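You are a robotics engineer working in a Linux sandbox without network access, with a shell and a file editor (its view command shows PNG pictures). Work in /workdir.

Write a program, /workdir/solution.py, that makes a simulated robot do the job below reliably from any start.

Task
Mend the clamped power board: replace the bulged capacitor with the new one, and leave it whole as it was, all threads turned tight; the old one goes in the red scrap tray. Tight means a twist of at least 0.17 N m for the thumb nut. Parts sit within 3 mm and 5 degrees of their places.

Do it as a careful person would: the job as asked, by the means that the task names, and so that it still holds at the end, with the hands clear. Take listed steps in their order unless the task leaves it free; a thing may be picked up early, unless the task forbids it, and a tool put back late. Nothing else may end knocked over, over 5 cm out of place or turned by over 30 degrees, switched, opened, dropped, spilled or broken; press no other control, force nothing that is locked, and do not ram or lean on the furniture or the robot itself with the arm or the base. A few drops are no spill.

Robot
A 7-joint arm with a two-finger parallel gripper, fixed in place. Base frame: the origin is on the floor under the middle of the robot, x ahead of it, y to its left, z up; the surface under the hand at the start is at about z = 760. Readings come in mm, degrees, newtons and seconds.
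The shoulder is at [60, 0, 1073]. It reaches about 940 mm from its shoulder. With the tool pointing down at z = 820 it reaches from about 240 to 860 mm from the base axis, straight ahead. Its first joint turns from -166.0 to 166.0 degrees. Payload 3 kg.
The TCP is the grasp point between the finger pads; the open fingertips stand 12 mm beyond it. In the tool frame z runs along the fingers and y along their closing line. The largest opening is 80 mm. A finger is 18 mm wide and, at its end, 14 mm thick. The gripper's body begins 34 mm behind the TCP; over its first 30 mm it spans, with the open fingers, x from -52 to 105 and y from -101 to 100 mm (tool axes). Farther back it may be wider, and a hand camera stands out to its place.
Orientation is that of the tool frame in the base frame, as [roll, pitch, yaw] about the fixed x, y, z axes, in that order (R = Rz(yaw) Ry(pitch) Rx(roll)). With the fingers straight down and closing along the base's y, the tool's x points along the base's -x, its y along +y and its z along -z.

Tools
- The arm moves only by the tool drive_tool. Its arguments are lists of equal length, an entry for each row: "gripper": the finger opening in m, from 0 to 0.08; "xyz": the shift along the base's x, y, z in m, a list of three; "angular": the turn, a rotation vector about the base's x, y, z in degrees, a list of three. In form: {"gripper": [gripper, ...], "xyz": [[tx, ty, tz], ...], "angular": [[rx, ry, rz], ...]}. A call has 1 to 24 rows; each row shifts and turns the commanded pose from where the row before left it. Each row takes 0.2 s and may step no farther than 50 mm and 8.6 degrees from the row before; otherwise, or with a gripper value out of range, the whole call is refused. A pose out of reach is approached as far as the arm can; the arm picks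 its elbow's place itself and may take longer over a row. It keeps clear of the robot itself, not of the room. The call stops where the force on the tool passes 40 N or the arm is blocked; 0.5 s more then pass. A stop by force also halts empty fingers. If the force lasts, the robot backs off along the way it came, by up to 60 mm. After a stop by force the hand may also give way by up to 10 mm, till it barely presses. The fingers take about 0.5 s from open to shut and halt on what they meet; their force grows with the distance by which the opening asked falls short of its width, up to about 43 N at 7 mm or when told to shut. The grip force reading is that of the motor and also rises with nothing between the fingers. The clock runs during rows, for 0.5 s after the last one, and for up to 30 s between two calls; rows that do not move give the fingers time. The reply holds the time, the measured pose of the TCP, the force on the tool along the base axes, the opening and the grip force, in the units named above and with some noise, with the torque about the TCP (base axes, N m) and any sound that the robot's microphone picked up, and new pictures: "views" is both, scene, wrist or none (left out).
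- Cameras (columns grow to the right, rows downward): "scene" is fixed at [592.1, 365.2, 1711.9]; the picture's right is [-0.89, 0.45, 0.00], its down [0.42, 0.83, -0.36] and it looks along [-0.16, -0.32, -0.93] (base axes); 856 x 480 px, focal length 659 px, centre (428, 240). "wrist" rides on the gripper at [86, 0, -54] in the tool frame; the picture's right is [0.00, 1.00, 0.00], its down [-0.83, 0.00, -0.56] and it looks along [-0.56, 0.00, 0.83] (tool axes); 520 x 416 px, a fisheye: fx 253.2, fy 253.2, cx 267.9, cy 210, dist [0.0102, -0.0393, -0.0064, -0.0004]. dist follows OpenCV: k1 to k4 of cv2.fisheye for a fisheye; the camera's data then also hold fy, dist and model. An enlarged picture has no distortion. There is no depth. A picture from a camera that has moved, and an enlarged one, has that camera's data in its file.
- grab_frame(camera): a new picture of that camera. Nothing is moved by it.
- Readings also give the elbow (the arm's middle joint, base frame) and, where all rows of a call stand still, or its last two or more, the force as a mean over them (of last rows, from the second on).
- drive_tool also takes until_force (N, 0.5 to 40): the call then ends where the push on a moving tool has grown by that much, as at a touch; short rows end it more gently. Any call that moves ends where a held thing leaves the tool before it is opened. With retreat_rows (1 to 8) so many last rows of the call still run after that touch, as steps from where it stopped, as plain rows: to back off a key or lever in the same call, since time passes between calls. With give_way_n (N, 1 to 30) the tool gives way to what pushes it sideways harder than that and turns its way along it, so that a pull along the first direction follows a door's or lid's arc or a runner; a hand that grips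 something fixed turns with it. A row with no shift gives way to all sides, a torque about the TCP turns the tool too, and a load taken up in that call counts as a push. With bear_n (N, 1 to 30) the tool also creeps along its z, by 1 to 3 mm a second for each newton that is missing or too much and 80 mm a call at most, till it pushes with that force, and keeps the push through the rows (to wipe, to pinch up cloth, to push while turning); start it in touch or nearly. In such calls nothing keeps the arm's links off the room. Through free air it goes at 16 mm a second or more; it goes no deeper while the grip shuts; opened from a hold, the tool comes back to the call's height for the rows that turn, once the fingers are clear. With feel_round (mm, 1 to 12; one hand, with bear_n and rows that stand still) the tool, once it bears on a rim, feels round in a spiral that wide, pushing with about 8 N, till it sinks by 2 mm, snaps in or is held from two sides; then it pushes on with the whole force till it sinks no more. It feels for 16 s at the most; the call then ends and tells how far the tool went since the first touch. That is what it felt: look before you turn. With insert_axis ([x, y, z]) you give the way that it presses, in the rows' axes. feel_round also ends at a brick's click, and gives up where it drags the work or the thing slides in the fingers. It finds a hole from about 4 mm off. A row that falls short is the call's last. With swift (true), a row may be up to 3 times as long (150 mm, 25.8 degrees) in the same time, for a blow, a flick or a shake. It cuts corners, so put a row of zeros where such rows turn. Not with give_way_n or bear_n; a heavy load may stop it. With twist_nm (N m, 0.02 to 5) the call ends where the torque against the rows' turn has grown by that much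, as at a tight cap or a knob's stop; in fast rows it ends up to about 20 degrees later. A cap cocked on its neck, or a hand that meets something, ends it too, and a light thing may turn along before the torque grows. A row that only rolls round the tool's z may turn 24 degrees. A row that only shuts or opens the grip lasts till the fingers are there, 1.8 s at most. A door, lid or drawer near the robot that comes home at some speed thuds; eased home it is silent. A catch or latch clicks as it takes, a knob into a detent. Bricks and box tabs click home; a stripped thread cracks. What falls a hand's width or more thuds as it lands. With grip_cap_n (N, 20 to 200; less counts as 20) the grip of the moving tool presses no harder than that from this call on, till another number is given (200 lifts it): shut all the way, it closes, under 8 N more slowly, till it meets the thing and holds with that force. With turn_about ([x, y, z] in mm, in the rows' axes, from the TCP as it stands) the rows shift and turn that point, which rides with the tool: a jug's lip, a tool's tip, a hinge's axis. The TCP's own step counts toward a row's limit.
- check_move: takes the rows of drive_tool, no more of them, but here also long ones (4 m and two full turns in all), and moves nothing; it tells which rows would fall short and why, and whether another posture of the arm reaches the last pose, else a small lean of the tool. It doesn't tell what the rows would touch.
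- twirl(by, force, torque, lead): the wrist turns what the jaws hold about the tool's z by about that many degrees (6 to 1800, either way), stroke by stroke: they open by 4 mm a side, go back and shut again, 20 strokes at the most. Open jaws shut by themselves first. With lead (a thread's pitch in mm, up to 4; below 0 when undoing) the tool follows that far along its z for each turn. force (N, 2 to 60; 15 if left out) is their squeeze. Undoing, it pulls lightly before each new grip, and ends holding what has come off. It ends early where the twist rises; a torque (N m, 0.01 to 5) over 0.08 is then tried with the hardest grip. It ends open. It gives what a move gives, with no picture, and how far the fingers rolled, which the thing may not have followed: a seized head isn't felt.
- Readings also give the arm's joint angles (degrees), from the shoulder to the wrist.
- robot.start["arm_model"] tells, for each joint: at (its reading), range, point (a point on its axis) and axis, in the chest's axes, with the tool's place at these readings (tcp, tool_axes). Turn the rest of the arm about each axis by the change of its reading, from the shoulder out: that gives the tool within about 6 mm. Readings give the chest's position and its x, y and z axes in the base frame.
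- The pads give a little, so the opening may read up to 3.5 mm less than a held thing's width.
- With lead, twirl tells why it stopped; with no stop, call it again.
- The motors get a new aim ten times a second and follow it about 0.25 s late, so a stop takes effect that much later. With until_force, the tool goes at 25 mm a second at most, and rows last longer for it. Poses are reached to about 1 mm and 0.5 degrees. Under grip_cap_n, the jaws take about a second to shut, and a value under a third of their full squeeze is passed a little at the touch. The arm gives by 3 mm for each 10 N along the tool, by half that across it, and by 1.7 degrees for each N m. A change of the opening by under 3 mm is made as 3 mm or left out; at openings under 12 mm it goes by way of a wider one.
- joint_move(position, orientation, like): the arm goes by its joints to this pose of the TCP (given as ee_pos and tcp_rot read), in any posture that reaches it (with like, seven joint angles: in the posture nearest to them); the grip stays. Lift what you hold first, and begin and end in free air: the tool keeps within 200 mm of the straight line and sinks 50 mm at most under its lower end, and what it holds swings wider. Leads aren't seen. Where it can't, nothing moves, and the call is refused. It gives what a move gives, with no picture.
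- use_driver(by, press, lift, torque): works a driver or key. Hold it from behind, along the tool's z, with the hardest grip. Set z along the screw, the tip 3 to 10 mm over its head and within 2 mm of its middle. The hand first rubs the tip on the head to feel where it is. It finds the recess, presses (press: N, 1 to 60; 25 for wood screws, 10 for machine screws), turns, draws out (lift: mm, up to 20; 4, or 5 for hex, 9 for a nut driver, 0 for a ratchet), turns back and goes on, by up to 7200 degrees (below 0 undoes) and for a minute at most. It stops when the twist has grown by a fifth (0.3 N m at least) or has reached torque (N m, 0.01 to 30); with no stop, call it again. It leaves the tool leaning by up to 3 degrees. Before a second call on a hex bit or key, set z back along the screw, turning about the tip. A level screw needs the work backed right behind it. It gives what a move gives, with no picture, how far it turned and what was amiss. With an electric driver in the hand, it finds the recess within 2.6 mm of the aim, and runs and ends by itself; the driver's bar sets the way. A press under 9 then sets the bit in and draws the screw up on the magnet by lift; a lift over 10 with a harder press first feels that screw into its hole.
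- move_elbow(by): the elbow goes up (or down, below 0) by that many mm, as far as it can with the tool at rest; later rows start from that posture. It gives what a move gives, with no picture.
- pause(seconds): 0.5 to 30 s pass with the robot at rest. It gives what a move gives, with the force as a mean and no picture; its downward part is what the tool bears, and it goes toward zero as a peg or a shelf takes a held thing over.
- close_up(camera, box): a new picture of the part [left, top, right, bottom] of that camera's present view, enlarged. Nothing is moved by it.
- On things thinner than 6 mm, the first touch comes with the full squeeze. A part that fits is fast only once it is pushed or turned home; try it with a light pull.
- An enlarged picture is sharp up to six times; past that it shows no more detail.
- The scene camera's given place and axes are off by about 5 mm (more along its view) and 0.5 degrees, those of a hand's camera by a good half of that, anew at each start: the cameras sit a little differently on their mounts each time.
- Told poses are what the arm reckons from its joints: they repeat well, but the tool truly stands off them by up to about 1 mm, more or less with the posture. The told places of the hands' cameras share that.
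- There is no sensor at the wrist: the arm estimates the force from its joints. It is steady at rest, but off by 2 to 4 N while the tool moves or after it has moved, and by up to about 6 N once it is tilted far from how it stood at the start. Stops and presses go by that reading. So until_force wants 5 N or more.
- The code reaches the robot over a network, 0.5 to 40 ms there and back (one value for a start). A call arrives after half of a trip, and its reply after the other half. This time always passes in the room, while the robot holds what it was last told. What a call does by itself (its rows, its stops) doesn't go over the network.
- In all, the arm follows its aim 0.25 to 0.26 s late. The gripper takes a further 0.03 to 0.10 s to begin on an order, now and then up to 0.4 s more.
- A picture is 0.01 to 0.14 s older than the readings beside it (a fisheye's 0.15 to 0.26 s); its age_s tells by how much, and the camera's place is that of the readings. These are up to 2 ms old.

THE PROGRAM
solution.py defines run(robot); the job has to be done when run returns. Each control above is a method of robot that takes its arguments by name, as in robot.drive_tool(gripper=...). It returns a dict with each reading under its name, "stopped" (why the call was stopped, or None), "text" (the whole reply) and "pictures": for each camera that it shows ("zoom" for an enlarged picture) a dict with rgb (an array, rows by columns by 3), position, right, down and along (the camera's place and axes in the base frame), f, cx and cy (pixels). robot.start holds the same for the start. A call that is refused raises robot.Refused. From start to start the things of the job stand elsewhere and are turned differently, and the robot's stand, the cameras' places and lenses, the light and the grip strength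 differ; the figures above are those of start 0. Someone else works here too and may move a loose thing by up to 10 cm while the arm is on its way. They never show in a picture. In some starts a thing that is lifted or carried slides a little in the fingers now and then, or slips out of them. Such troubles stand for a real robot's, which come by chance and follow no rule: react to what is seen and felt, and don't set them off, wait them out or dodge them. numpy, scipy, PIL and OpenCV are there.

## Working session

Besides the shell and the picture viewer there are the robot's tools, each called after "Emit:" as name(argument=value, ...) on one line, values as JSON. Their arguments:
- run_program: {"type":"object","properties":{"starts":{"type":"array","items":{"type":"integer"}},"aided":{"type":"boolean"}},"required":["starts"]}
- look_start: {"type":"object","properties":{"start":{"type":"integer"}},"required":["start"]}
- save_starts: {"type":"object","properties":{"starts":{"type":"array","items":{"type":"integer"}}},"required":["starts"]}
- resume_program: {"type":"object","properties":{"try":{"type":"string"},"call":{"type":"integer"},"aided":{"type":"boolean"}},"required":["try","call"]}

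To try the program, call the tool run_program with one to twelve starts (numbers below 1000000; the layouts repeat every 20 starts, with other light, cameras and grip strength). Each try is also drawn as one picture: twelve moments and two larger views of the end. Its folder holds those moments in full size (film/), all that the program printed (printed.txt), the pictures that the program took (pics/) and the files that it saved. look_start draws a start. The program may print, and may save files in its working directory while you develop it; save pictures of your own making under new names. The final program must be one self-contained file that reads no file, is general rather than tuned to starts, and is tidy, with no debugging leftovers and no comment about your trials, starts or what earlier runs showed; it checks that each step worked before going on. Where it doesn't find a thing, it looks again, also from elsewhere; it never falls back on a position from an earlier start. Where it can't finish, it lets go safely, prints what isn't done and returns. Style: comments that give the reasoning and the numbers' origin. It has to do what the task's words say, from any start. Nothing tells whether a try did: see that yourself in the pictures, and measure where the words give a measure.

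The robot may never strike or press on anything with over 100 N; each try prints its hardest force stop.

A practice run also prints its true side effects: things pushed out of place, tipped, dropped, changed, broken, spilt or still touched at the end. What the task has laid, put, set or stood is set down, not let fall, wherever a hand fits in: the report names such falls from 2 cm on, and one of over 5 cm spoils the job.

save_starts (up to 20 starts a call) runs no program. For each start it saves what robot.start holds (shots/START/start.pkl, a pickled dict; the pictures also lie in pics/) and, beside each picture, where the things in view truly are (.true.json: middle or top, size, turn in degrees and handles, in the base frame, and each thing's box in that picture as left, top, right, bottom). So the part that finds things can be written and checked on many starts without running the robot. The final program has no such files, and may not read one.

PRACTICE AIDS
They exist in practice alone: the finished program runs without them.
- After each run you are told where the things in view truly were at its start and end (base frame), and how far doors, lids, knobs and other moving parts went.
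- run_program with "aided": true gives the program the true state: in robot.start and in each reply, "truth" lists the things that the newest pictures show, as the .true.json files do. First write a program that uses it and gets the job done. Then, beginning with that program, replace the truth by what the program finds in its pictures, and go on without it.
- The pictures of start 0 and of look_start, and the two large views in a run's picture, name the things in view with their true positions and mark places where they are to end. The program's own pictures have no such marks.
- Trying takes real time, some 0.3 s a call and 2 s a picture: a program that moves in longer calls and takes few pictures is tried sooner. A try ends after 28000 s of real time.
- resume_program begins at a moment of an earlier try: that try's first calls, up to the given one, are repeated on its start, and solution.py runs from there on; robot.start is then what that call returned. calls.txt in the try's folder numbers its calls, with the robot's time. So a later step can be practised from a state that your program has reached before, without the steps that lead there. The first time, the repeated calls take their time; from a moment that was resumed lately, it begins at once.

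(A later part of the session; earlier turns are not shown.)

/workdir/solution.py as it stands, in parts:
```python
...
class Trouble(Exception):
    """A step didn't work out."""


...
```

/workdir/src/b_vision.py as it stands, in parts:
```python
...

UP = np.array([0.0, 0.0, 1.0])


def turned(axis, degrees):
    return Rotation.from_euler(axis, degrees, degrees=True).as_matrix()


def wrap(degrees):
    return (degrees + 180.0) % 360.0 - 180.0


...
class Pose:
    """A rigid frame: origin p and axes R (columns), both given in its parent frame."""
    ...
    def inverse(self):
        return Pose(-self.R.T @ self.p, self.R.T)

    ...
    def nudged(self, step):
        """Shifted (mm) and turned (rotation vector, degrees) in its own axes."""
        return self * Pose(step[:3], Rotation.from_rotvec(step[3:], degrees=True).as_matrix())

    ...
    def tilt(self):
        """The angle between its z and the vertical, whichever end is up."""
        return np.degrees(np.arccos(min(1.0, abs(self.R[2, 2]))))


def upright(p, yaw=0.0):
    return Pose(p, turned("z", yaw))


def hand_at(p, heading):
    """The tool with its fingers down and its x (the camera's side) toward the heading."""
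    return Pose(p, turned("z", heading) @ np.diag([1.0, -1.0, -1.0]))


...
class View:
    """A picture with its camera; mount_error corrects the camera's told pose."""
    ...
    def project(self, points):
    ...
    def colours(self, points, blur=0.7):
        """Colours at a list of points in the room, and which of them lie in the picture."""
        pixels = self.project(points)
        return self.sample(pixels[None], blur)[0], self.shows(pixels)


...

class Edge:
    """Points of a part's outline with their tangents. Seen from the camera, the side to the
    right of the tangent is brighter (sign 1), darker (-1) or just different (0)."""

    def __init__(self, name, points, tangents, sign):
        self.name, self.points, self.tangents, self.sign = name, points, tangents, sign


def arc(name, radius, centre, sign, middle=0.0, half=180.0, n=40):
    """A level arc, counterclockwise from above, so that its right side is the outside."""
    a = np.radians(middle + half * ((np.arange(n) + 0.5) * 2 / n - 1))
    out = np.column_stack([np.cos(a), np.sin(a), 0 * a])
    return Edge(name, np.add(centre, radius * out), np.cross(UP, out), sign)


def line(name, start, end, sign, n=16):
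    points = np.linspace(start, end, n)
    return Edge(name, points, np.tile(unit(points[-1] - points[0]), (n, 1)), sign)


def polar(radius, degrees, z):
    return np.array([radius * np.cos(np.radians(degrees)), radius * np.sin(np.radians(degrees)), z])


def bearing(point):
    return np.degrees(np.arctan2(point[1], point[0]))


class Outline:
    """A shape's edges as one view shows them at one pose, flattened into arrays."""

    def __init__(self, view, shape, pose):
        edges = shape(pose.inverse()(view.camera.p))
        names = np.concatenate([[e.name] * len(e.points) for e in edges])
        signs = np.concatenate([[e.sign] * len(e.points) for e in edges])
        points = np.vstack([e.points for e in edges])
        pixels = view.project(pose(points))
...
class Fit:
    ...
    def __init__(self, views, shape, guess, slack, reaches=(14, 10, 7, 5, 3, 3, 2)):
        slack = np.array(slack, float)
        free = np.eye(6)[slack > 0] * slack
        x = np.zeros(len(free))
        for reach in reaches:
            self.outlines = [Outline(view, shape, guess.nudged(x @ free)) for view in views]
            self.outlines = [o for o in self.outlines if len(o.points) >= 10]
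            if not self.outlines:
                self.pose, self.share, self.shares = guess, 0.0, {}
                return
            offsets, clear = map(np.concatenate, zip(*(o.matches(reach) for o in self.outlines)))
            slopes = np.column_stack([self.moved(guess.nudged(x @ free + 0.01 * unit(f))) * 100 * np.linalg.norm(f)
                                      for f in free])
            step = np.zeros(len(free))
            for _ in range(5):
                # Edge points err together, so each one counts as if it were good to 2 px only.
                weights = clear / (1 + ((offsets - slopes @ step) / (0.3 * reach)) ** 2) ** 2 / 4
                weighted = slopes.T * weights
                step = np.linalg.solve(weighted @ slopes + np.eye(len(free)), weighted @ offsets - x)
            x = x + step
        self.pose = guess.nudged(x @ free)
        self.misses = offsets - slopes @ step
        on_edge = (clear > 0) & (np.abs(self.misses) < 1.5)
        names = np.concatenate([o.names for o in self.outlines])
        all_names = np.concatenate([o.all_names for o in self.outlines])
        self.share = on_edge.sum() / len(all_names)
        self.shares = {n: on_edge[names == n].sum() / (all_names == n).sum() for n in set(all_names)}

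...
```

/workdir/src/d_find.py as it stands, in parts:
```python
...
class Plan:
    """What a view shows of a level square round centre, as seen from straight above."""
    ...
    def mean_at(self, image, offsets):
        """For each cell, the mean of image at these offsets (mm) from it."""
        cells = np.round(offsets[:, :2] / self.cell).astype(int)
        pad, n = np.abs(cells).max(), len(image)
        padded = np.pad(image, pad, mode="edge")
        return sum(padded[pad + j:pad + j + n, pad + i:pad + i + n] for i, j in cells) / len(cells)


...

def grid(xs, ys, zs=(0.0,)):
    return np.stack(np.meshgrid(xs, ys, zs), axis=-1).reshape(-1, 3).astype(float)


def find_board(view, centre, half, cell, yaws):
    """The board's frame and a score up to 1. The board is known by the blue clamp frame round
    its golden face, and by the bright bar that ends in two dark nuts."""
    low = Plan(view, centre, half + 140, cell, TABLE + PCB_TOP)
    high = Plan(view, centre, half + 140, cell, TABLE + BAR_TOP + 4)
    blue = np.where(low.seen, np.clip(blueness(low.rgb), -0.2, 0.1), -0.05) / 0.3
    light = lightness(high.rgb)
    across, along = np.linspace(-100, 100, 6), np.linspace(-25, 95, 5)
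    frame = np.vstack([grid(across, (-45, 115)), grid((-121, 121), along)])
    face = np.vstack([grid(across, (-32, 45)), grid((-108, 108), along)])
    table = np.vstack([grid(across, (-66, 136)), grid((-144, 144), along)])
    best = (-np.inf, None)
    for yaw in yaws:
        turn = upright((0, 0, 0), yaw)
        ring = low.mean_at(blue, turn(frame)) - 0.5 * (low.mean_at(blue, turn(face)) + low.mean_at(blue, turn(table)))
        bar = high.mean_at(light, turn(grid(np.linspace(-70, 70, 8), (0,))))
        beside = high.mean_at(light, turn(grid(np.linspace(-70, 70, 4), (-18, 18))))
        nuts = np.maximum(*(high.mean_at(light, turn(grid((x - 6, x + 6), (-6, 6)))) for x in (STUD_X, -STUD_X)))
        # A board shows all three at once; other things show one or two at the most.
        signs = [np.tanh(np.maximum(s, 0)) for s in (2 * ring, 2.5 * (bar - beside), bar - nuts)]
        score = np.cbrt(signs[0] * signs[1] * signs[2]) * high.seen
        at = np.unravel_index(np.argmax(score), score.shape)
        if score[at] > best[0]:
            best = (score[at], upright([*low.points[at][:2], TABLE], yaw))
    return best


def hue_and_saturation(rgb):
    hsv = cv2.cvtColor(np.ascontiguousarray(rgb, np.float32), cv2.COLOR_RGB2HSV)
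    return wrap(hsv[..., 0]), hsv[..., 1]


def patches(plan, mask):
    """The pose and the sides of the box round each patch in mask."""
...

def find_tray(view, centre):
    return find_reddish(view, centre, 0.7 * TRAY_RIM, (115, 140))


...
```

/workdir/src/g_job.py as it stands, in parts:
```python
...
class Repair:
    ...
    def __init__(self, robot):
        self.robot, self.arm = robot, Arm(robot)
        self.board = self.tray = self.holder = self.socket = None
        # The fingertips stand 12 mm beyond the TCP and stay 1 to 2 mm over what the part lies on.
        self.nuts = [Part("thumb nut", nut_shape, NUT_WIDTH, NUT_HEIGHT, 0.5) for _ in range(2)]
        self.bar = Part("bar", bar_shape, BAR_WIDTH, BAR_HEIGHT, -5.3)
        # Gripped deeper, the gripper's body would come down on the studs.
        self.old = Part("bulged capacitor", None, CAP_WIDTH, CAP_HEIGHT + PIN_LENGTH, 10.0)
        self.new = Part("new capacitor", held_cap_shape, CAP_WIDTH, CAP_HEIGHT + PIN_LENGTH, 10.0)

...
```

```bash
cd /workdir; cp -r src src_old_018
cat > src/a_head.py <<'E'
"""Mends the clamped power board.

The two thumb nuts are undone, the hold-down bar is lifted off, the bulged capacitor goes into
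the red tray, the new one is pressed into its socket, and bar and nuts go back on.

The scene camera only tells roughly where the board is. All else is measured with the hand's
camera, by fitting the parts' outlines to its pictures. Its mount is calibrated on the nuts first.
Each part is looked at before it is taken and after it is put down. One that has slipped or has
been moved is searched for, picked up as it lies, and set right before it is used.

Lengths are in mm, angles in degrees, forces in N. The board's frame has its origin on the table
under the middle of the bar, x along the bar and y toward the board's tall parts. A part's frame
has its origin in the middle of its top face, and z pointing out of that face.
"""

from collections import namedtuple
from itertools import product

import cv2
import numpy as np
from scipy.optimize import least_squares
from scipy.spatial.transform import Rotation

TABLE = 760.0           # the height of the work surface, as given with the robot
TIP = 12.0              # the fingertips stand this far beyond the TCP

# The sizes of the parts and their heights over the table, measured in close-up pictures.
STUD_X = 94.0           # the studs stand this far to each side of the board's origin
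SOCKETS_X = (-52.0, 0.0, 52.0)
PCB_TOP, CAP_TOP, BAR_TOP, STUD_TOP, NUT_TOP = 30.0, 66.0, 74.0, 83.0, 88.0
NUT_HEIGHT, BAR_HEIGHT, CAP_HEIGHT, PIN_LENGTH = 14.0, 8.0, 36.0, 5.0
NUT_WIDTH, BAR_WIDTH, CAP_WIDTH, BAR_LENGTH = 24.0, 13.0, 25.0, 212.0
THREAD_LENGTH = 6.0     # a loose nut sits on its stud this far above its tight place
HOLDER_TOP, CAP_TOP_IN_HOLDER = 16.0, 46.0
TRAY_FLOOR, TRAY_RIM = 4.0, 30.0

# What else stands on and round the board, measured likewise: x from, to; y from, to; top.
FIXTURES = [(-128, 128, -51, 121, PCB_TOP),                             # the board in its frame
            (-126, -115, -26, 94, 34), (115, 126, -26, 94, 34),         # clamps
            (-60, -20, 82, 100, 55), (60, 79, 56, 103, 55),             # heat sinks
            (-98, -73, 68, 92, 44), (-3, 41, 56, 95, 55),               # transformers
            (94, 103, 52, 99, 40), (45, 76, -37, -30, 38),              # small capacitors, connector
            (-290, 70, 165, 330, 250)]                                  # the parts cabinet
E
python - <<'E'
s=open('/workdir/src/b_vision.py').read()
s=s.replace('''UP = np.array([0.0, 0.0, 1.0])
''','''UP = np.array([0.0, 0.0, 1.0])
OVER = np.diag([1.0, -1.0, -1.0])       # a half turn about x
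''')
s=s.replace('''        """The angle between its z and the vertical, whichever end is up."""
        return np.degrees(np.arccos(min(1.0, abs(self.R[2, 2]))))
''','''        """The angle between its z and straight up."""
        return np.degrees(np.arccos(np.clip(self.R[2, 2], -1, 1)))

    def gap_to(self, other):
        """The distance and the angle between two poses."""
        return np.linalg.norm(self.p - other.p), np.degrees(Rotation.from_matrix(self.R.T @ other.R).magnitude())
''')
s=s.replace('''    return Pose(p, turned("z", heading) @ np.diag([1.0, -1.0, -1.0]))
''','''    return Pose(p, turned("z", heading) @ OVER)


def heading_of(tool):
    """The heading that a leaning tool would have if it were stood up by the shortest way."""
    return np.degrees(np.arctan2(tool.R[1, 0] + tool.R[0, 1], tool.R[0, 0] - tool.R[1, 1]))


def levelled(R):
    """R, tipped by the shortest way till its steepest axis is vertical."""
    steepest = np.argmax(np.abs(R[2]))
    axis = R[:, steepest] * np.sign(R[2, steepest])
    return Rotation.from_quat([*np.cross(axis, UP), 1 + axis[2]]).as_matrix() @ R


def polar(radius, degrees, z):
    return np.array([radius * np.cos(np.radians(degrees)), radius * np.sin(np.radians(degrees)), z])


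def bearing(point):
    return np.degrees(np.arctan2(point[1], point[0]))


def grid(xs, ys, zs=(0.0,)):
    return np.stack(np.meshgrid(xs, ys, zs), axis=-1).reshape(-1, 3).astype(float)


def ring(radius, zs, n=12):
    return np.array([polar(radius, 360 * k / n, z) for k in range(n) for z in zs])
''')
s=s.replace('''def polar(radius, degrees, z):
    return np.array([radius * np.cos(np.radians(degrees)), radius * np.sin(np.radians(degrees)), z])


def bearing(point):
    return np.degrees(np.arctan2(point[1], point[0]))


class Outline:''','class Outline:')
s=s.replace('''class Edge:
    """Points of a part's outline with their tangents. Seen from the camera, the side to the
    right of the tangent is brighter (sign 1), darker (-1) or just different (0)."""

    def __init__(self, name, points, tangents, sign):
        self.name, self.points, self.tangents, self.sign = name, points, tangents, sign
''','''# Points of a part's outline with their tangents. Seen from the camera, the side to the
# right of the tangent is brighter (sign 1), darker (-1) or just different (0).
Edge = namedtuple("Edge", "name points tangents sign")
''')
s=s.replace("        self.misses = offsets - slopes @ step\n        on_edge = (clear > 0) & (np.abs(self.misses) < 1.5)\n","        on_edge = (clear > 0) & (np.abs(offsets - slopes @ step) < 1.5)\n")
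s+='''

def best_of(fits):
    return max(fits, key=lambda fit: fit.share)


def resting(pose, shift, height, tilt, turn):
    """The slack for a part that lies on something, whichever of its axes is the steepest."""
    steep = np.arange(3) == np.argmax(np.abs(pose.R[2]))
    return np.r_[np.where(steep, height, shift), np.where(steep, turn, tilt)]
'''
open('/workdir/src/b_vision.py','w').write(s)
E
cat > src/c_shapes.py <<'E'


# A shape gives the edges that can be seen from a place (eye) in the part's own frame.

def overturned(shape, height, eye):
    """The edges of a shape that is given for the part's other end."""
    flip = Pose((0, 0, -height), OVER)
    return [edge._replace(points=flip(edge.points), tangents=edge.tangents @ OVER) for edge in shape(flip(eye))]


def faces(eye, least=15.0):
    """Whether the top face is seen steeply enough for what is on it to show."""
    return eye[2] > np.hypot(*eye[:2]) * np.tan(np.radians(least))


def barrel(eye, radius, top, foot, n):
    """The side of a cylinder: both flanks, with n points each, and the near half of both ends."""
    near, side = bearing(eye), np.degrees(np.arccos(min(1.0, radius / np.hypot(*eye[:2]))))
    edges = [arc("rim", radius, (0, 0, top), 0, near, 70, 24)]
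    if side > 45:
        edges += [arc("foot", radius, (0, 0, foot), 0, near, 0.75 * side, 24)]
        edges += [line("side", polar(radius, a, top - 2), polar(radius, a, foot + 2), 0, n)
                  for a in (near + side, near - side)]
    return edges


def nut_shape(eye):
    if eye[2] < -NUT_HEIGHT / 2:
        return overturned(nut_shape, NUT_HEIGHT, eye)
    edges = barrel(eye, 11.9, 0, -NUT_HEIGHT, 6)
    if eye[2] > 0:
        edges += [arc("rim", 11.9, (0, 0, 0), 0, bearing(eye) + 180, 70, 28)]
    if faces(eye):
        edges += [arc("hole", 3.19, (0, 0, 0), 1, n=32)]
    return edges


def cap_end_shape(eye):
    """A capacitor with nothing on its nearer end. Its edges are rounded by about 1 mm."""
    edges = barrel(eye, 12.43, -1, 1.2 - CAP_HEIGHT, 16)
    if eye[2] > 0:
        edges += [arc("rim", 11.8, (0, 0, 0), 0, bearing(eye) + 180, 60, 20)]
    return edges


def cap_shape(eye):
    """A capacitor, however it is spun. Its top shows a bright disc."""
    if eye[2] < -CAP_HEIGHT / 2:
        return overturned(cap_end_shape, CAP_HEIGHT, eye)
    return cap_end_shape(eye) + [arc("disc", 10.1, (0, 0, 0), -1, n=42)] * int(faces(eye))


def keyed_cap_shape(eye):
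    """An upright capacitor. The disc has 14 flat sides, which fix the spin finely; the stripe
    on the -y side tells which way the keyed pins point."""
    corners = [polar(10.26, k * 360 / 14, 0) for k in range(15)]
    edges = [line("disc", 0.85 * a + 0.15 * b, 0.15 * a + 0.85 * b, -1, 4) for a, b in zip(corners, corners[1:])]
    edges += [line("stripe", polar(12.43, angle, -27), polar(12.43, angle, -4), sign)
              for angle, sign in ((-108.6, 1), (-71.4, -1)) if abs(wrap(angle - bearing(eye))) < 60]
    return edges + cap_end_shape(eye)


def bar_shape(eye):
    """The edges are rounded, so the outline lies half a millimetre inside the corners."""
    if eye[2] < -BAR_HEIGHT / 2:
        return overturned(bar_shape, BAR_HEIGHT, eye)
    x, near = BAR_LENGTH / 2, np.copysign(BAR_WIDTH / 2, eye[1])
    sides = [(near, -0.5)] + [(-near, -0.5)] * int(eye[2] > 0) + [(near, 0.5 - BAR_HEIGHT)] * int(abs(eye[1]) > 30)
    if len(sides) == 1:
        sides += [(near, 0.5 - BAR_HEIGHT)]
    edges = [line("side", (2 - x, y, z), (x - 2, y, z), 0, 70) for y, z in sides]
    if faces(eye):
        edges += [line("end", (end, -5, -0.5), (end, 5, -0.5), 0, 10) for end in (x, -x)]
        edges += [arc("hole", 3.75, (side * STUD_X, 0, 0), 1, n=28) for side in (1, -1)]
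    else:
        edges += [line("end", (end, near, -1), (end, near, 1 - BAR_HEIGHT), 0, 10) for end in (x, -x)]
    return edges


def socket_shape(eye):
    """The white ring printed round the socket, and its three keyed holes."""
    edges = [arc("ring", 13.7, (0, 0, 0), 1, n=48), arc("ring", 14.6, (0, 0, 0), -1, n=48)]
    return edges + [arc("holes", 1.2, (x, y, 0.2), 1, n=12) for x, y in ((5, 0), (-5, 0), (0, 6))]


def recess_shape(eye):
    """The holder's round recess, and the well for the pins in its floor."""
    far = bearing(eye) + 180
    return [arc("rim", 13.25, (0, 0, 0), 0, n=48), arc("floor", 13.25, (0, 0, -6), 0, far, 70, 20),
            arc("well", 7.5, (0, 0, -6), 0, n=32)]
E
python - <<'E'
s=open('/workdir/src/d_find.py').read()
s=s.replace('''def grid(xs, ys, zs=(0.0,)):
    return np.stack(np.meshgrid(xs, ys, zs), axis=-1).reshape(-1, 3).astype(float)


''','')
s=s.replace('''def hue_and_saturation(rgb):
    hsv = cv2.cvtColor(np.ascontiguousarray(rgb, np.float32), cv2.COLOR_RGB2HSV)
    return wrap(hsv[..., 0]), hsv[..., 1]


''','')
s=s.replace("        ring = low.mean_at(blue, turn(frame)) -","        rim = low.mean_at(blue, turn(frame)) -").replace("(2 * ring, ","(2 * rim, ")
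s=s[:s.index("def find_tray(view")]
s+='''def warmth(rgb):
    return np.log((rgb[..., 0] + 10) / (rgb[..., 2] + 10))


def find_wood(view, board):
    """A plan of the table, and where it shows bare wood. The wood right in front of the board sets
    the measure: grey things and the floor are cooler than that by 0.4 and more."""
    plan = Plan(view, board.p, 400, 4, TABLE)
    wood = np.median(warmth(view.colours(board(grid(np.linspace(-150, 150, 30), (-65, -80, -95))))[0]))
    return plan, plan.seen & (warmth(cv2.blur(plan.rgb, (3, 3))) > wood - 0.24)


def find_changes(before, after, board, footprint, yaws):
    """The poses at which two views from the same place differ over this footprint, clearest first."""
    scores, poses = [], []
    # A part's middle is some 10 mm over what it lies on: the table, or the board.
    for height, on_board in ((10.0, False), (PCB_TOP + 10.0, True)):
        old, new = (Plan(view, board.p, 450, 2, TABLE + height) for view in (before, after))
        ratio = np.log((new.rgb + 20) / (old.rgb + 20))
        # The median takes out a change of exposure. Grain alone gives up to 0.06.
        ratio = np.abs(ratio - np.median(ratio[old.seen & new.seen], axis=0)).max(axis=2)
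        changed = np.clip((ratio - 0.06) / 0.15, 0, 1) * (old.seen & new.seen)
        fits = np.array([new.mean_at(changed, upright((0, 0, 0), yaw)(footprint)) for yaw in yaws])
        local = board.inverse()(new.points)
        x0, x1, y0, y1, _ = FIXTURES[0]
        inside = np.maximum(np.abs(local[..., 0] - (x0 + x1) / 2) - (x1 - x0) / 2,
                            np.abs(local[..., 1] - (y0 + y1) / 2) - (y1 - y0) / 2)
        score = fits.max(axis=0) * (inside < 15 if on_board else inside > -15)
        for at in zip(*np.nonzero((score > 0.25) & (score == cv2.dilate(score, np.ones((21, 21)))))):
            scores.append(score[at])
            poses.append(upright(new.points[at], yaws[np.argmax(fits[:, at[0], at[1]])]))
    return [poses[i] for i in np.argsort(scores)[::-1]]
'''
open('/workdir/src/d_find.py','w').write(s)
E
cat > src/e_bench.py <<'E'


# ---------------------------------------------------------------- parts, and room for the hand

class Trouble(Exception):
    """A step didn't work out."""


class Solid:
    """A box, or a cylinder along z, given by two corners in a frame."""

    def __init__(self, frame, low, high, cylinder=False):
        self.into = (frame * Pose(np.add(low, high) / 2)).inverse()
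        self.half, self.cylinder = np.subtract(high, low) / 2, cylinder

    def gaps(self, points):
        """Each point's distance from it; below 0 inside."""
        local = np.abs(self.into(points))
        if self.cylinder:
            local[..., 0], local[..., 1] = np.hypot(local[..., 0], local[..., 1]), 0.0
        out = local - self.half
        return np.linalg.norm(np.maximum(out, 0), axis=-1) + np.minimum(out.max(axis=-1), 0)


def post(frame, x, radius, top):
    return Solid(frame, (x - radius, -radius, 0), (x + radius, radius, top), cylinder=True)


# The hand in the tool frame. The task gives its outer bounds; the rest is measured in pictures.
HAND = np.vstack([grid(np.linspace(-20, 20, 7), np.linspace(-101, 101, 31), (-34,)),            # body
                  grid((-31, 31), np.linspace(-101, 101, 21), (-55, -80, -110)),
                  grid((-53, -46, -39), np.linspace(-16, 16, 5), (-47, -65, -83)),              # a box behind it
                  grid(np.linspace(30, 98, 11), np.linspace(-15, 15, 5), (-50,)),               # camera
                  grid((108.5,), np.linspace(-15, 15, 5), (-67,)),
                  ring(60, (-110,), 24), ring(90, (-160,), 24), ring(100, (-200, -240), 24)])   # wrist


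def hand_points(opening):
    """Points on the hand with the fingers so far open."""
    side = opening / 2
    fingers = [grid((-9, -3, 3, 9), np.outer((-1, 1), side + np.array(out)).ravel(), zs)
               for out, zs in (((0, 7, 14), (TIP, 3, -6)), ((20,), (-15,)), ((27,), (-24,)))]
    return np.vstack([*fingers, HAND])


# A way to take a part: the tool in the part's frame, the width between the pads, and what it is
# good for: "fitting" (straight from above), "raising" (a lying capacitor) or just "moving".
Hold = namedtuple("Hold", "tool width cost use")


class Part:
    """A loose part. In the fitting hold the fingertips reach depth past its middle. Other holds
    may be slid along it. pose is where it was last seen or left, home where it belongs."""

    def __init__(self, name, shape, size, depth, slides, pins=0.0):
        self.name, self.shape, self.depth, self.slides = name, shape, depth, slides
        length, self.width, self.height = size
        self.round, self.two_faced = length == self.width, not pins
        self.low = np.array([-length / 2, -self.width / 2, -self.height - pins])
        self.high = np.array([length / 2, self.width / 2, 0.0])
        self.middle = (self.low + self.high) / 2
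        if self.round:
            self.points = np.vstack([ring(length / 2, (0, -self.height)), ring(6, self.low[2:], 4)])
        else:
            self.points = grid(np.linspace(-length, length, 30) / 2, (self.low[1], self.high[1]), (0, -self.height))
        self.pose = self.home = self.spot = self.hold = self.in_hand = None
        self.mounted, self.lost = True, False

    def solid(self, pose):
        return Solid(pose, self.low, self.high, self.round)

    def laid(self, R, place):
        """Its pose with the attitude R, its middle over place and its lowest point at place's height."""
        return Pose([*(place - R @ self.middle)[:2], place[2] - (self.points @ R[2]).min()], R)

    def overturned(self, pose):
        """The same body with its ends swapped."""
        return pose * Pose((0, 0, -self.height), OVER)

    def attitudes(self, yaw):
        """Ways in which it may have come to rest: on a face, on its side, or propped up."""
        if not self.round:
            return [turned("xyz", (roll, pitch, yaw + turn))
                    for roll, pitch, turn in product((0, 90), (0, 8, -8, 16, -16), (0, 4, -4))]
        lying = [(90, turn) for turn in range(0, 180 if self.two_faced else 360, 15)]
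        propped = [(25, turn) for turn in range(0, 360, 60)]
        return [turned("yz", angles) for angles in [(0, yaw)] + [(180, yaw)] * (not self.two_faced) + lying + propped]

    def holds(self):
        """All holds in which the hand comes from above and the fingers close about level."""
        # A capacitor's body has 14 flats; the pads go on two of them.
        spins = np.arange(14) * 360 / 14 if self.round else (0, 180)
        sides = [(turned("z", spin), self.width, 2 * abs(np.sin(np.radians(spin)))) for spin in spins]
        sides += [(turned("x", roll), -self.low[2], 0 if self.two_faced else 12) for roll in (90, -90)]
        for (R, width, cost), pitch in product(sides, range(-180, 180, 15)):
            R = R @ turned("y", pitch) @ OVER
            across, down = self.pose.R[2] @ R[:, 1], -self.pose.R[2] @ R[:, 2]
            if abs(across) > 0.45 or down < 0.8:
                continue
            for slide, depth in product(self.slides, (7.0, 4.5, 1.5)):
                # A lying cylinder would squirt out of fingertips that barely pass its middle.
                if self.round and depth < 4 and 45 < self.pose.tilt < 135:
                    continue
                use = "moving"
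                if width == self.width and pitch == 0 and depth == self.depth and not any(slide):
                    use = "fitting"
                elif width == self.width and pitch == -60 and depth == 4.5 and slide[2] > 0:
                    use = "raising"
                tool = Pose(self.middle + slide, R) * Pose((0, 0, depth - TIP))
                yield Hold(tool, width, cost + 30 * (1 - down) + 0.1 * np.linalg.norm(slide) - 0.5 * depth, use)


class Bench:
    """What is known of the things on the table."""

    def __init__(self):
        # Taken at these depths, a nut or the bar leaves the fingertips 2.5 mm over the table,
        # and a capacitor in its socket leaves the gripper's body 7 mm over the studs.
        cap, ends = (CAP_WIDTH, CAP_WIDTH, CAP_HEIGHT), grid((0,), (0,), (0, 10, -8))
        self.nuts = [Part("thumb nut", nut_shape, (NUT_WIDTH, NUT_WIDTH, NUT_HEIGHT), 4.5, np.zeros((1, 3)))
                     for _ in range(2)]
        self.bar = Part("bar", bar_shape, (BAR_LENGTH, BAR_WIDTH, BAR_HEIGHT), 1.5, grid(np.arange(-40, 41, 10), (0,)))
        self.old = Part("bulged capacitor", cap_shape, cap, 1.5, ends, PIN_LENGTH)
        self.new = Part("new capacitor", cap_shape, cap, 1.5, ends, PIN_LENGTH)
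        self.new.mounted = False
        self.parts = [*self.nuts, self.bar, self.old, self.new]
        self.board = self.holder = self.tray = self.tray_sides = self.plan = self.wood = None
        self.fixed = []

    def solids(self, but=None):
        """All that stands on the table, but for one part."""
        if self.board is None:
            return []
        solids = [Solid(self.board, (x0, y0, 0), (x1, y1, top)) for x0, x1, y0, y1, top in FIXTURES]
        solids += [post(self.board, x, 5.0, STUD_TOP) for x in (-STUD_X, STUD_X)] + self.fixed
        solids += [part.solid(part.pose) for part in self.parts if part is not but and part.pose and not part.lost]
        if self.holder:
            solids += [Solid(self.holder, (-33, -33, 0), (33, 33, HOLDER_TOP))]
        if self.tray:
            x, y = self.tray_sides / 2
            walls = [(-x, -y, x, 8 - y), (-x, y - 8, x, y), (-x, -y, 8 - x, y), (x - 8, -y, x, y)]
            solids += [Solid(self.tray, (x0, y0, 0), (x1, y1, TRAY_RIM)) for x0, y0, x1, y1 in walls]
            solids += [Solid(self.tray, (-x, -y, 0), (x, y, TRAY_FLOOR))]
        return solids

    @staticmethod
    def gaps(points, solids):
        return np.min([points[..., 2] - TABLE] + [solid.gaps(points) for solid in solids], axis=0)

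    def room(self, tool, opening, solids):
        """The room round the open hand, counted up to 10 mm; -inf if it would touch on its way in.
        The fingertips are meant to come close to what a part lies on, so they only have to clear."""
        points = hand_points(opening)
        gaps = self.gaps(tool(points), solids)
        if gaps.min() < 1.5 or self.gaps(tool(points - (0, 0, 25)), solids).min() < 1.5:
            return -np.inf
        return min(10.0, gaps[points[:, 2] < TIP].min())

    def over_board(self, part):
        x0, x1, y0, y1, _ = FIXTURES[0]
        return Solid(self.board, (x0, y0, 0), (x1, y1, 200)).gaps(part.pose(part.points)).min() < 10

    def in_tray(self, part):
        local = self.tray.inverse()(part.pose(part.points))
        return np.all(np.abs(local[:, :2]) < self.tray_sides / 2) and local[:, 2].min() < TRAY_FLOOR + 6

    def free_space(self, part):
        """A function that tells, for points on the table, how far the bare wood reaches round them."""
        plan = self.plan
        others = self.solids(part) + [other.solid(other.spot) for other in self.parts if other.spot and other is not part]
        free = cv2.distanceTransform(np.pad(self.wood, 1).astype(np.uint8), cv2.DIST_L2, 5)[1:-1, 1:-1] * plan.cell
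        free = np.minimum(free, np.min([solid.gaps(plan.points + UP * 4) for solid in others], axis=0))

        def at(points):
            cells = np.round((points - plan.points[0, 0])[..., :2] / plan.cell).astype(int).clip(0, len(free) - 1)
            return free[cells[..., 1], cells[..., 0]]
        return at
E
cat > src/f_arm.py <<'E'


# ---------------------------------------------------------------- the arm

class Arm:
    """Moves, grips and looks. Each move starts from the measured pose, so errors don't add up."""

    def __init__(self, robot):
        self.robot, self.reply = robot, robot.start
        model = robot.start["arm_model"]
        self.first_axis, self.mid_roll = np.array(model["point"][0]), np.mean(model["range"][-1])
        self.opening = min(80.0, robot.start["width"])
        self.held = None
        self.heard = ""
        self.still = True
        self.lens = View(robot.start["pictures"]["wrist"])
        self.mount = self.pose.inverse() * self.lens.told
        self.mount_error = np.zeros(6)

    @property
    def pose(self):
        return Pose(self.reply["ee_pos"], turned("xyz", self.reply["tcp_rot"]))

    def turn_to(self, goal):
        """The turn about the vertical that leads to goal, and how far the last joint is from the
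        middle of its range there. That joint takes up the turn against the arm's swing, and as
        its range is under a full turn, only one way round will do."""
        now = self.pose
        swing = wrap(bearing(goal.p - self.first_axis) - bearing(now.p - self.first_axis))
        unturned = self.reply["joint angles"][-1] + swing - self.mid_roll
        roll = wrap(unturned - heading_of(goal) + heading_of(now))
        return unturned - roll, abs(roll)

    def strain(self, goal):
        """A cost for coming near the last joint's ends (164 degrees from the middle), or for a
        wrist (210 mm up the tool) that is close to the robot's body or far out."""
        roll, radius = self.turn_to(goal)[1], np.hypot(*goal((0, 0, -210))[:2])
        return 0.005 * roll + 0.25 * max(0, roll - 120) + 0.1 * max(0, 380 - radius, radius - 750)

    def path(self, start, goal, step):
        """Poses along a straight line, no more than step mm or a quarter as many degrees apart."""
        turn = self.turn_to(goal)[0]
        lean = Rotation.from_matrix(turned("z", -turn) @ goal.R @ start.R.T).as_rotvec(degrees=True)
        n = int(max(np.linalg.norm(goal.p - start.p), 4 * (abs(turn) + np.linalg.norm(lean))) / step) + 1
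        return [Pose(start.p + t * (goal.p - start.p),
                     turned("z", t * turn) @ Rotation.from_rotvec(t * lean, degrees=True).as_matrix() @ start.R)
                for t in np.linspace(0, 1, n + 1)]

    def rows(self, poses):
        pairs = list(zip(poses, poses[1:]))
        return {"gripper": [self.opening / 1000] * len(pairs), "xyz": [((b.p - a.p) / 1000).tolist() for a, b in pairs],
                "angular": [Rotation.from_matrix(b.R @ a.R.T).as_rotvec(degrees=True).tolist() for a, b in pairs]}

    def reaches(self, poses):
        return "every row is in reach" in self.robot.check_move(**self.rows([self.pose, *poses]))["text"]

    def note(self, reply):
        self.heard += str(reply.get("heard") or "")
        self.reply, part = reply, self.held
        # The pads give, so the opening reads up to 3.5 mm less than the held width.
        if part and (reply["width"] < part.hold.width - 5 or "left the tool" in (reply["stopped"] or "")):
            part.pose, part.lost, self.held, self.still = self.pose * part.in_hand, True, None, False
            raise Trouble(f"the {part.name} slipped out of the fingers")

    def drive(self, poses, rest=0, **options):
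        """Runs the rows from pose to pose, then rest rows of standing still. True if a touch ended it."""
        self.still = len(poses) == 1 or rest >= 3
        poses = poses + poses[-1:] * rest
        for first in range(0, len(poses) - 1, 24):
            self.note(self.robot.drive_tool(**self.rows(poses[first:first + 25]), views="none", **options))
            if self.reply["stopped"]:
                self.still = False
                if "until_force" in options:
                    return True
                raise Trouble(f"the arm was stopped ({self.reply['stopped']})")
        return False

    def go(self, goal, step=32.0, rest=0):
        self.drive(self.path(self.pose, goal, step), rest)
        if np.linalg.norm(self.pose.p - goal.p) > 6:
            raise Trouble("a pose was out of reach")

    def settle(self, goal):
        """Goes to goal and trims away what friction in the joints leaves over."""
        for _ in range(3):
            self.go(goal, 20.0, rest=3)
            miss = goal.inverse()(self.pose.p)
            if np.hypot(*miss[:2]) < 0.4 and goal.gap_to(self.pose)[1] < 0.4:
                break

    def shift(self, by, step=10.0, **options):
        """A straight move that leaves the rest of the aim as it is."""
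        return self.drive([Pose(p) for p in np.linspace(0 * by, by, int(np.linalg.norm(by) / step) + 2)], **options)

    def feel_to(self, point, past=0.0, force=6.0, way=-UP):
        """Goes along way until it bears on something, or to past mm beyond point.
        Gives how far short of point it ended."""
        short = (point - self.pose.p) @ way
        for _ in range(3):
            before = self.reply["wrist_force"] @ way
            touched = self.shift(way * (short + past), 4.0 if short > 40 else 2.0, until_force=force)
            short = (point - self.pose.p) @ way
            # The force is an estimate that jumps in motion; a true touch at the wrong place holds.
            if not touched or short < 1.5 or before - self.reply["wrist_force"] @ way > 0.6 * force:
                break
        return short

    def grip(self, opening, **options):
        self.opening = opening
        self.drive([Pose()], rest=2, **options)

    def twirl(self, **options):
        """Gives why it stopped and how far the fingers rolled. It lets go unless the nut came off."""
        self.still = False
        self.note(self.robot.twirl(**options))
        self.opening = 0.0 if self.reply["gripper_force"] > 5 else min(80.0, self.reply["width"])
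        return self.reply["stopped"] or "", abs(self.reply.get("fingers rolled", 0.0))

    def steady(self):
        # A picture is a quarter second old, and the arm needs about a second to come to rest.
        if not self.still:
            self.drive([Pose()], rest=2)

    def look(self):
        self.steady()
        return View(self.robot.grab_frame(camera="wrist")["pictures"]["wrist"], self.mount_error)

    def look_at(self, point, radius):
        """A close-up of a ball of this radius round point."""
        self.steady()
        self.lens.camera = (self.pose * self.mount).nudged(self.mount_error)
        size = np.array(self.lens.rgb.shape[1::-1])
        # Past sixfold there is no more detail.
        half = np.clip(radius * self.lens.focal[0] / np.linalg.norm(point - self.lens.camera.p), size[0] / 12, 200)
        middle = np.clip(self.lens.project(point), half, size - half)
        box = [int(v) for v in (*(middle - half), *(middle + half))]
        return View(self.robot.close_up(camera="wrist", box=box)["pictures"]["zoom"], self.mount_error)
E
grep -n "check_move" -r runs/02[0-6]*/calls.txt | head -3; grep -rh "every row" runs/*/printed.txt runs/*/log.txt 2>/dev/null | head -3 | cut -c1-400; grep -rh "left the tool" runs/018*/log.txt | head -3 | cut -c1-330; sed -n '/def misfits/,+6p' src_old_018/g_job.py
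```

```text
runs/020_start4/calls.txt:108:108 491.6 s check_move
runs/020_start4/calls.txt:109:109 491.6 s check_move
runs/020_start4/calls.txt:110:110 491.7 s check_move
{'stopped': None, 'text': 'every row is in reach', 'every row is in reach': ''}
144 t519 rise<travel<fit_new (227.3 85.3 139.6|8.2 r-0.1 p-0.1) F [0.7, 1.1, 0.2] w 0.0 25.0 q7 -113.0  stopped in row 4: the held thing left the tool; the commanded pose is now the measured one
171 t573 rise<travel<fit_bar (169.5 -107.4 140.1|0.0 r-0.1 p0.1) F [-1.0, 1.5, -1.0] w 0.0 28.1 q7 -184.1  stopped in row 5: the held thing left the tool; the commanded pose is now the measured one
110 t472 rise<travel<scrap_old (-0.3 0.2 150.2|0.1 r-0.1 p0.3) F [1.0, 0.3, -1.0] w 0.0 30.0 q7 -89.8  stopped in row 4: the held thing left the tool; the commanded pose is now the measured one
        def misfits(x):
            # The mount is good to about 3 mm and 0.3 degrees. Turns about the vertical can't tell
            # height, so the nuts' own height stands in. x[12] takes up an error of scale.
            terms = [x[:3] / 2.5, x[3:6] / 0.3, [(x[8] - TABLE - NUT_TOP) / 0.7, (x[11] - x[8]) / 0.3, x[12] / 0.005]]
            for i, told, seen_at in sightings:
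                miss = told.nudged(x[:6]).inverse()(x[6 + 3 * i:9 + 3 * i]) - seen_at * (1 + x[12])
                depth = miss @ unit(seen_at)
```

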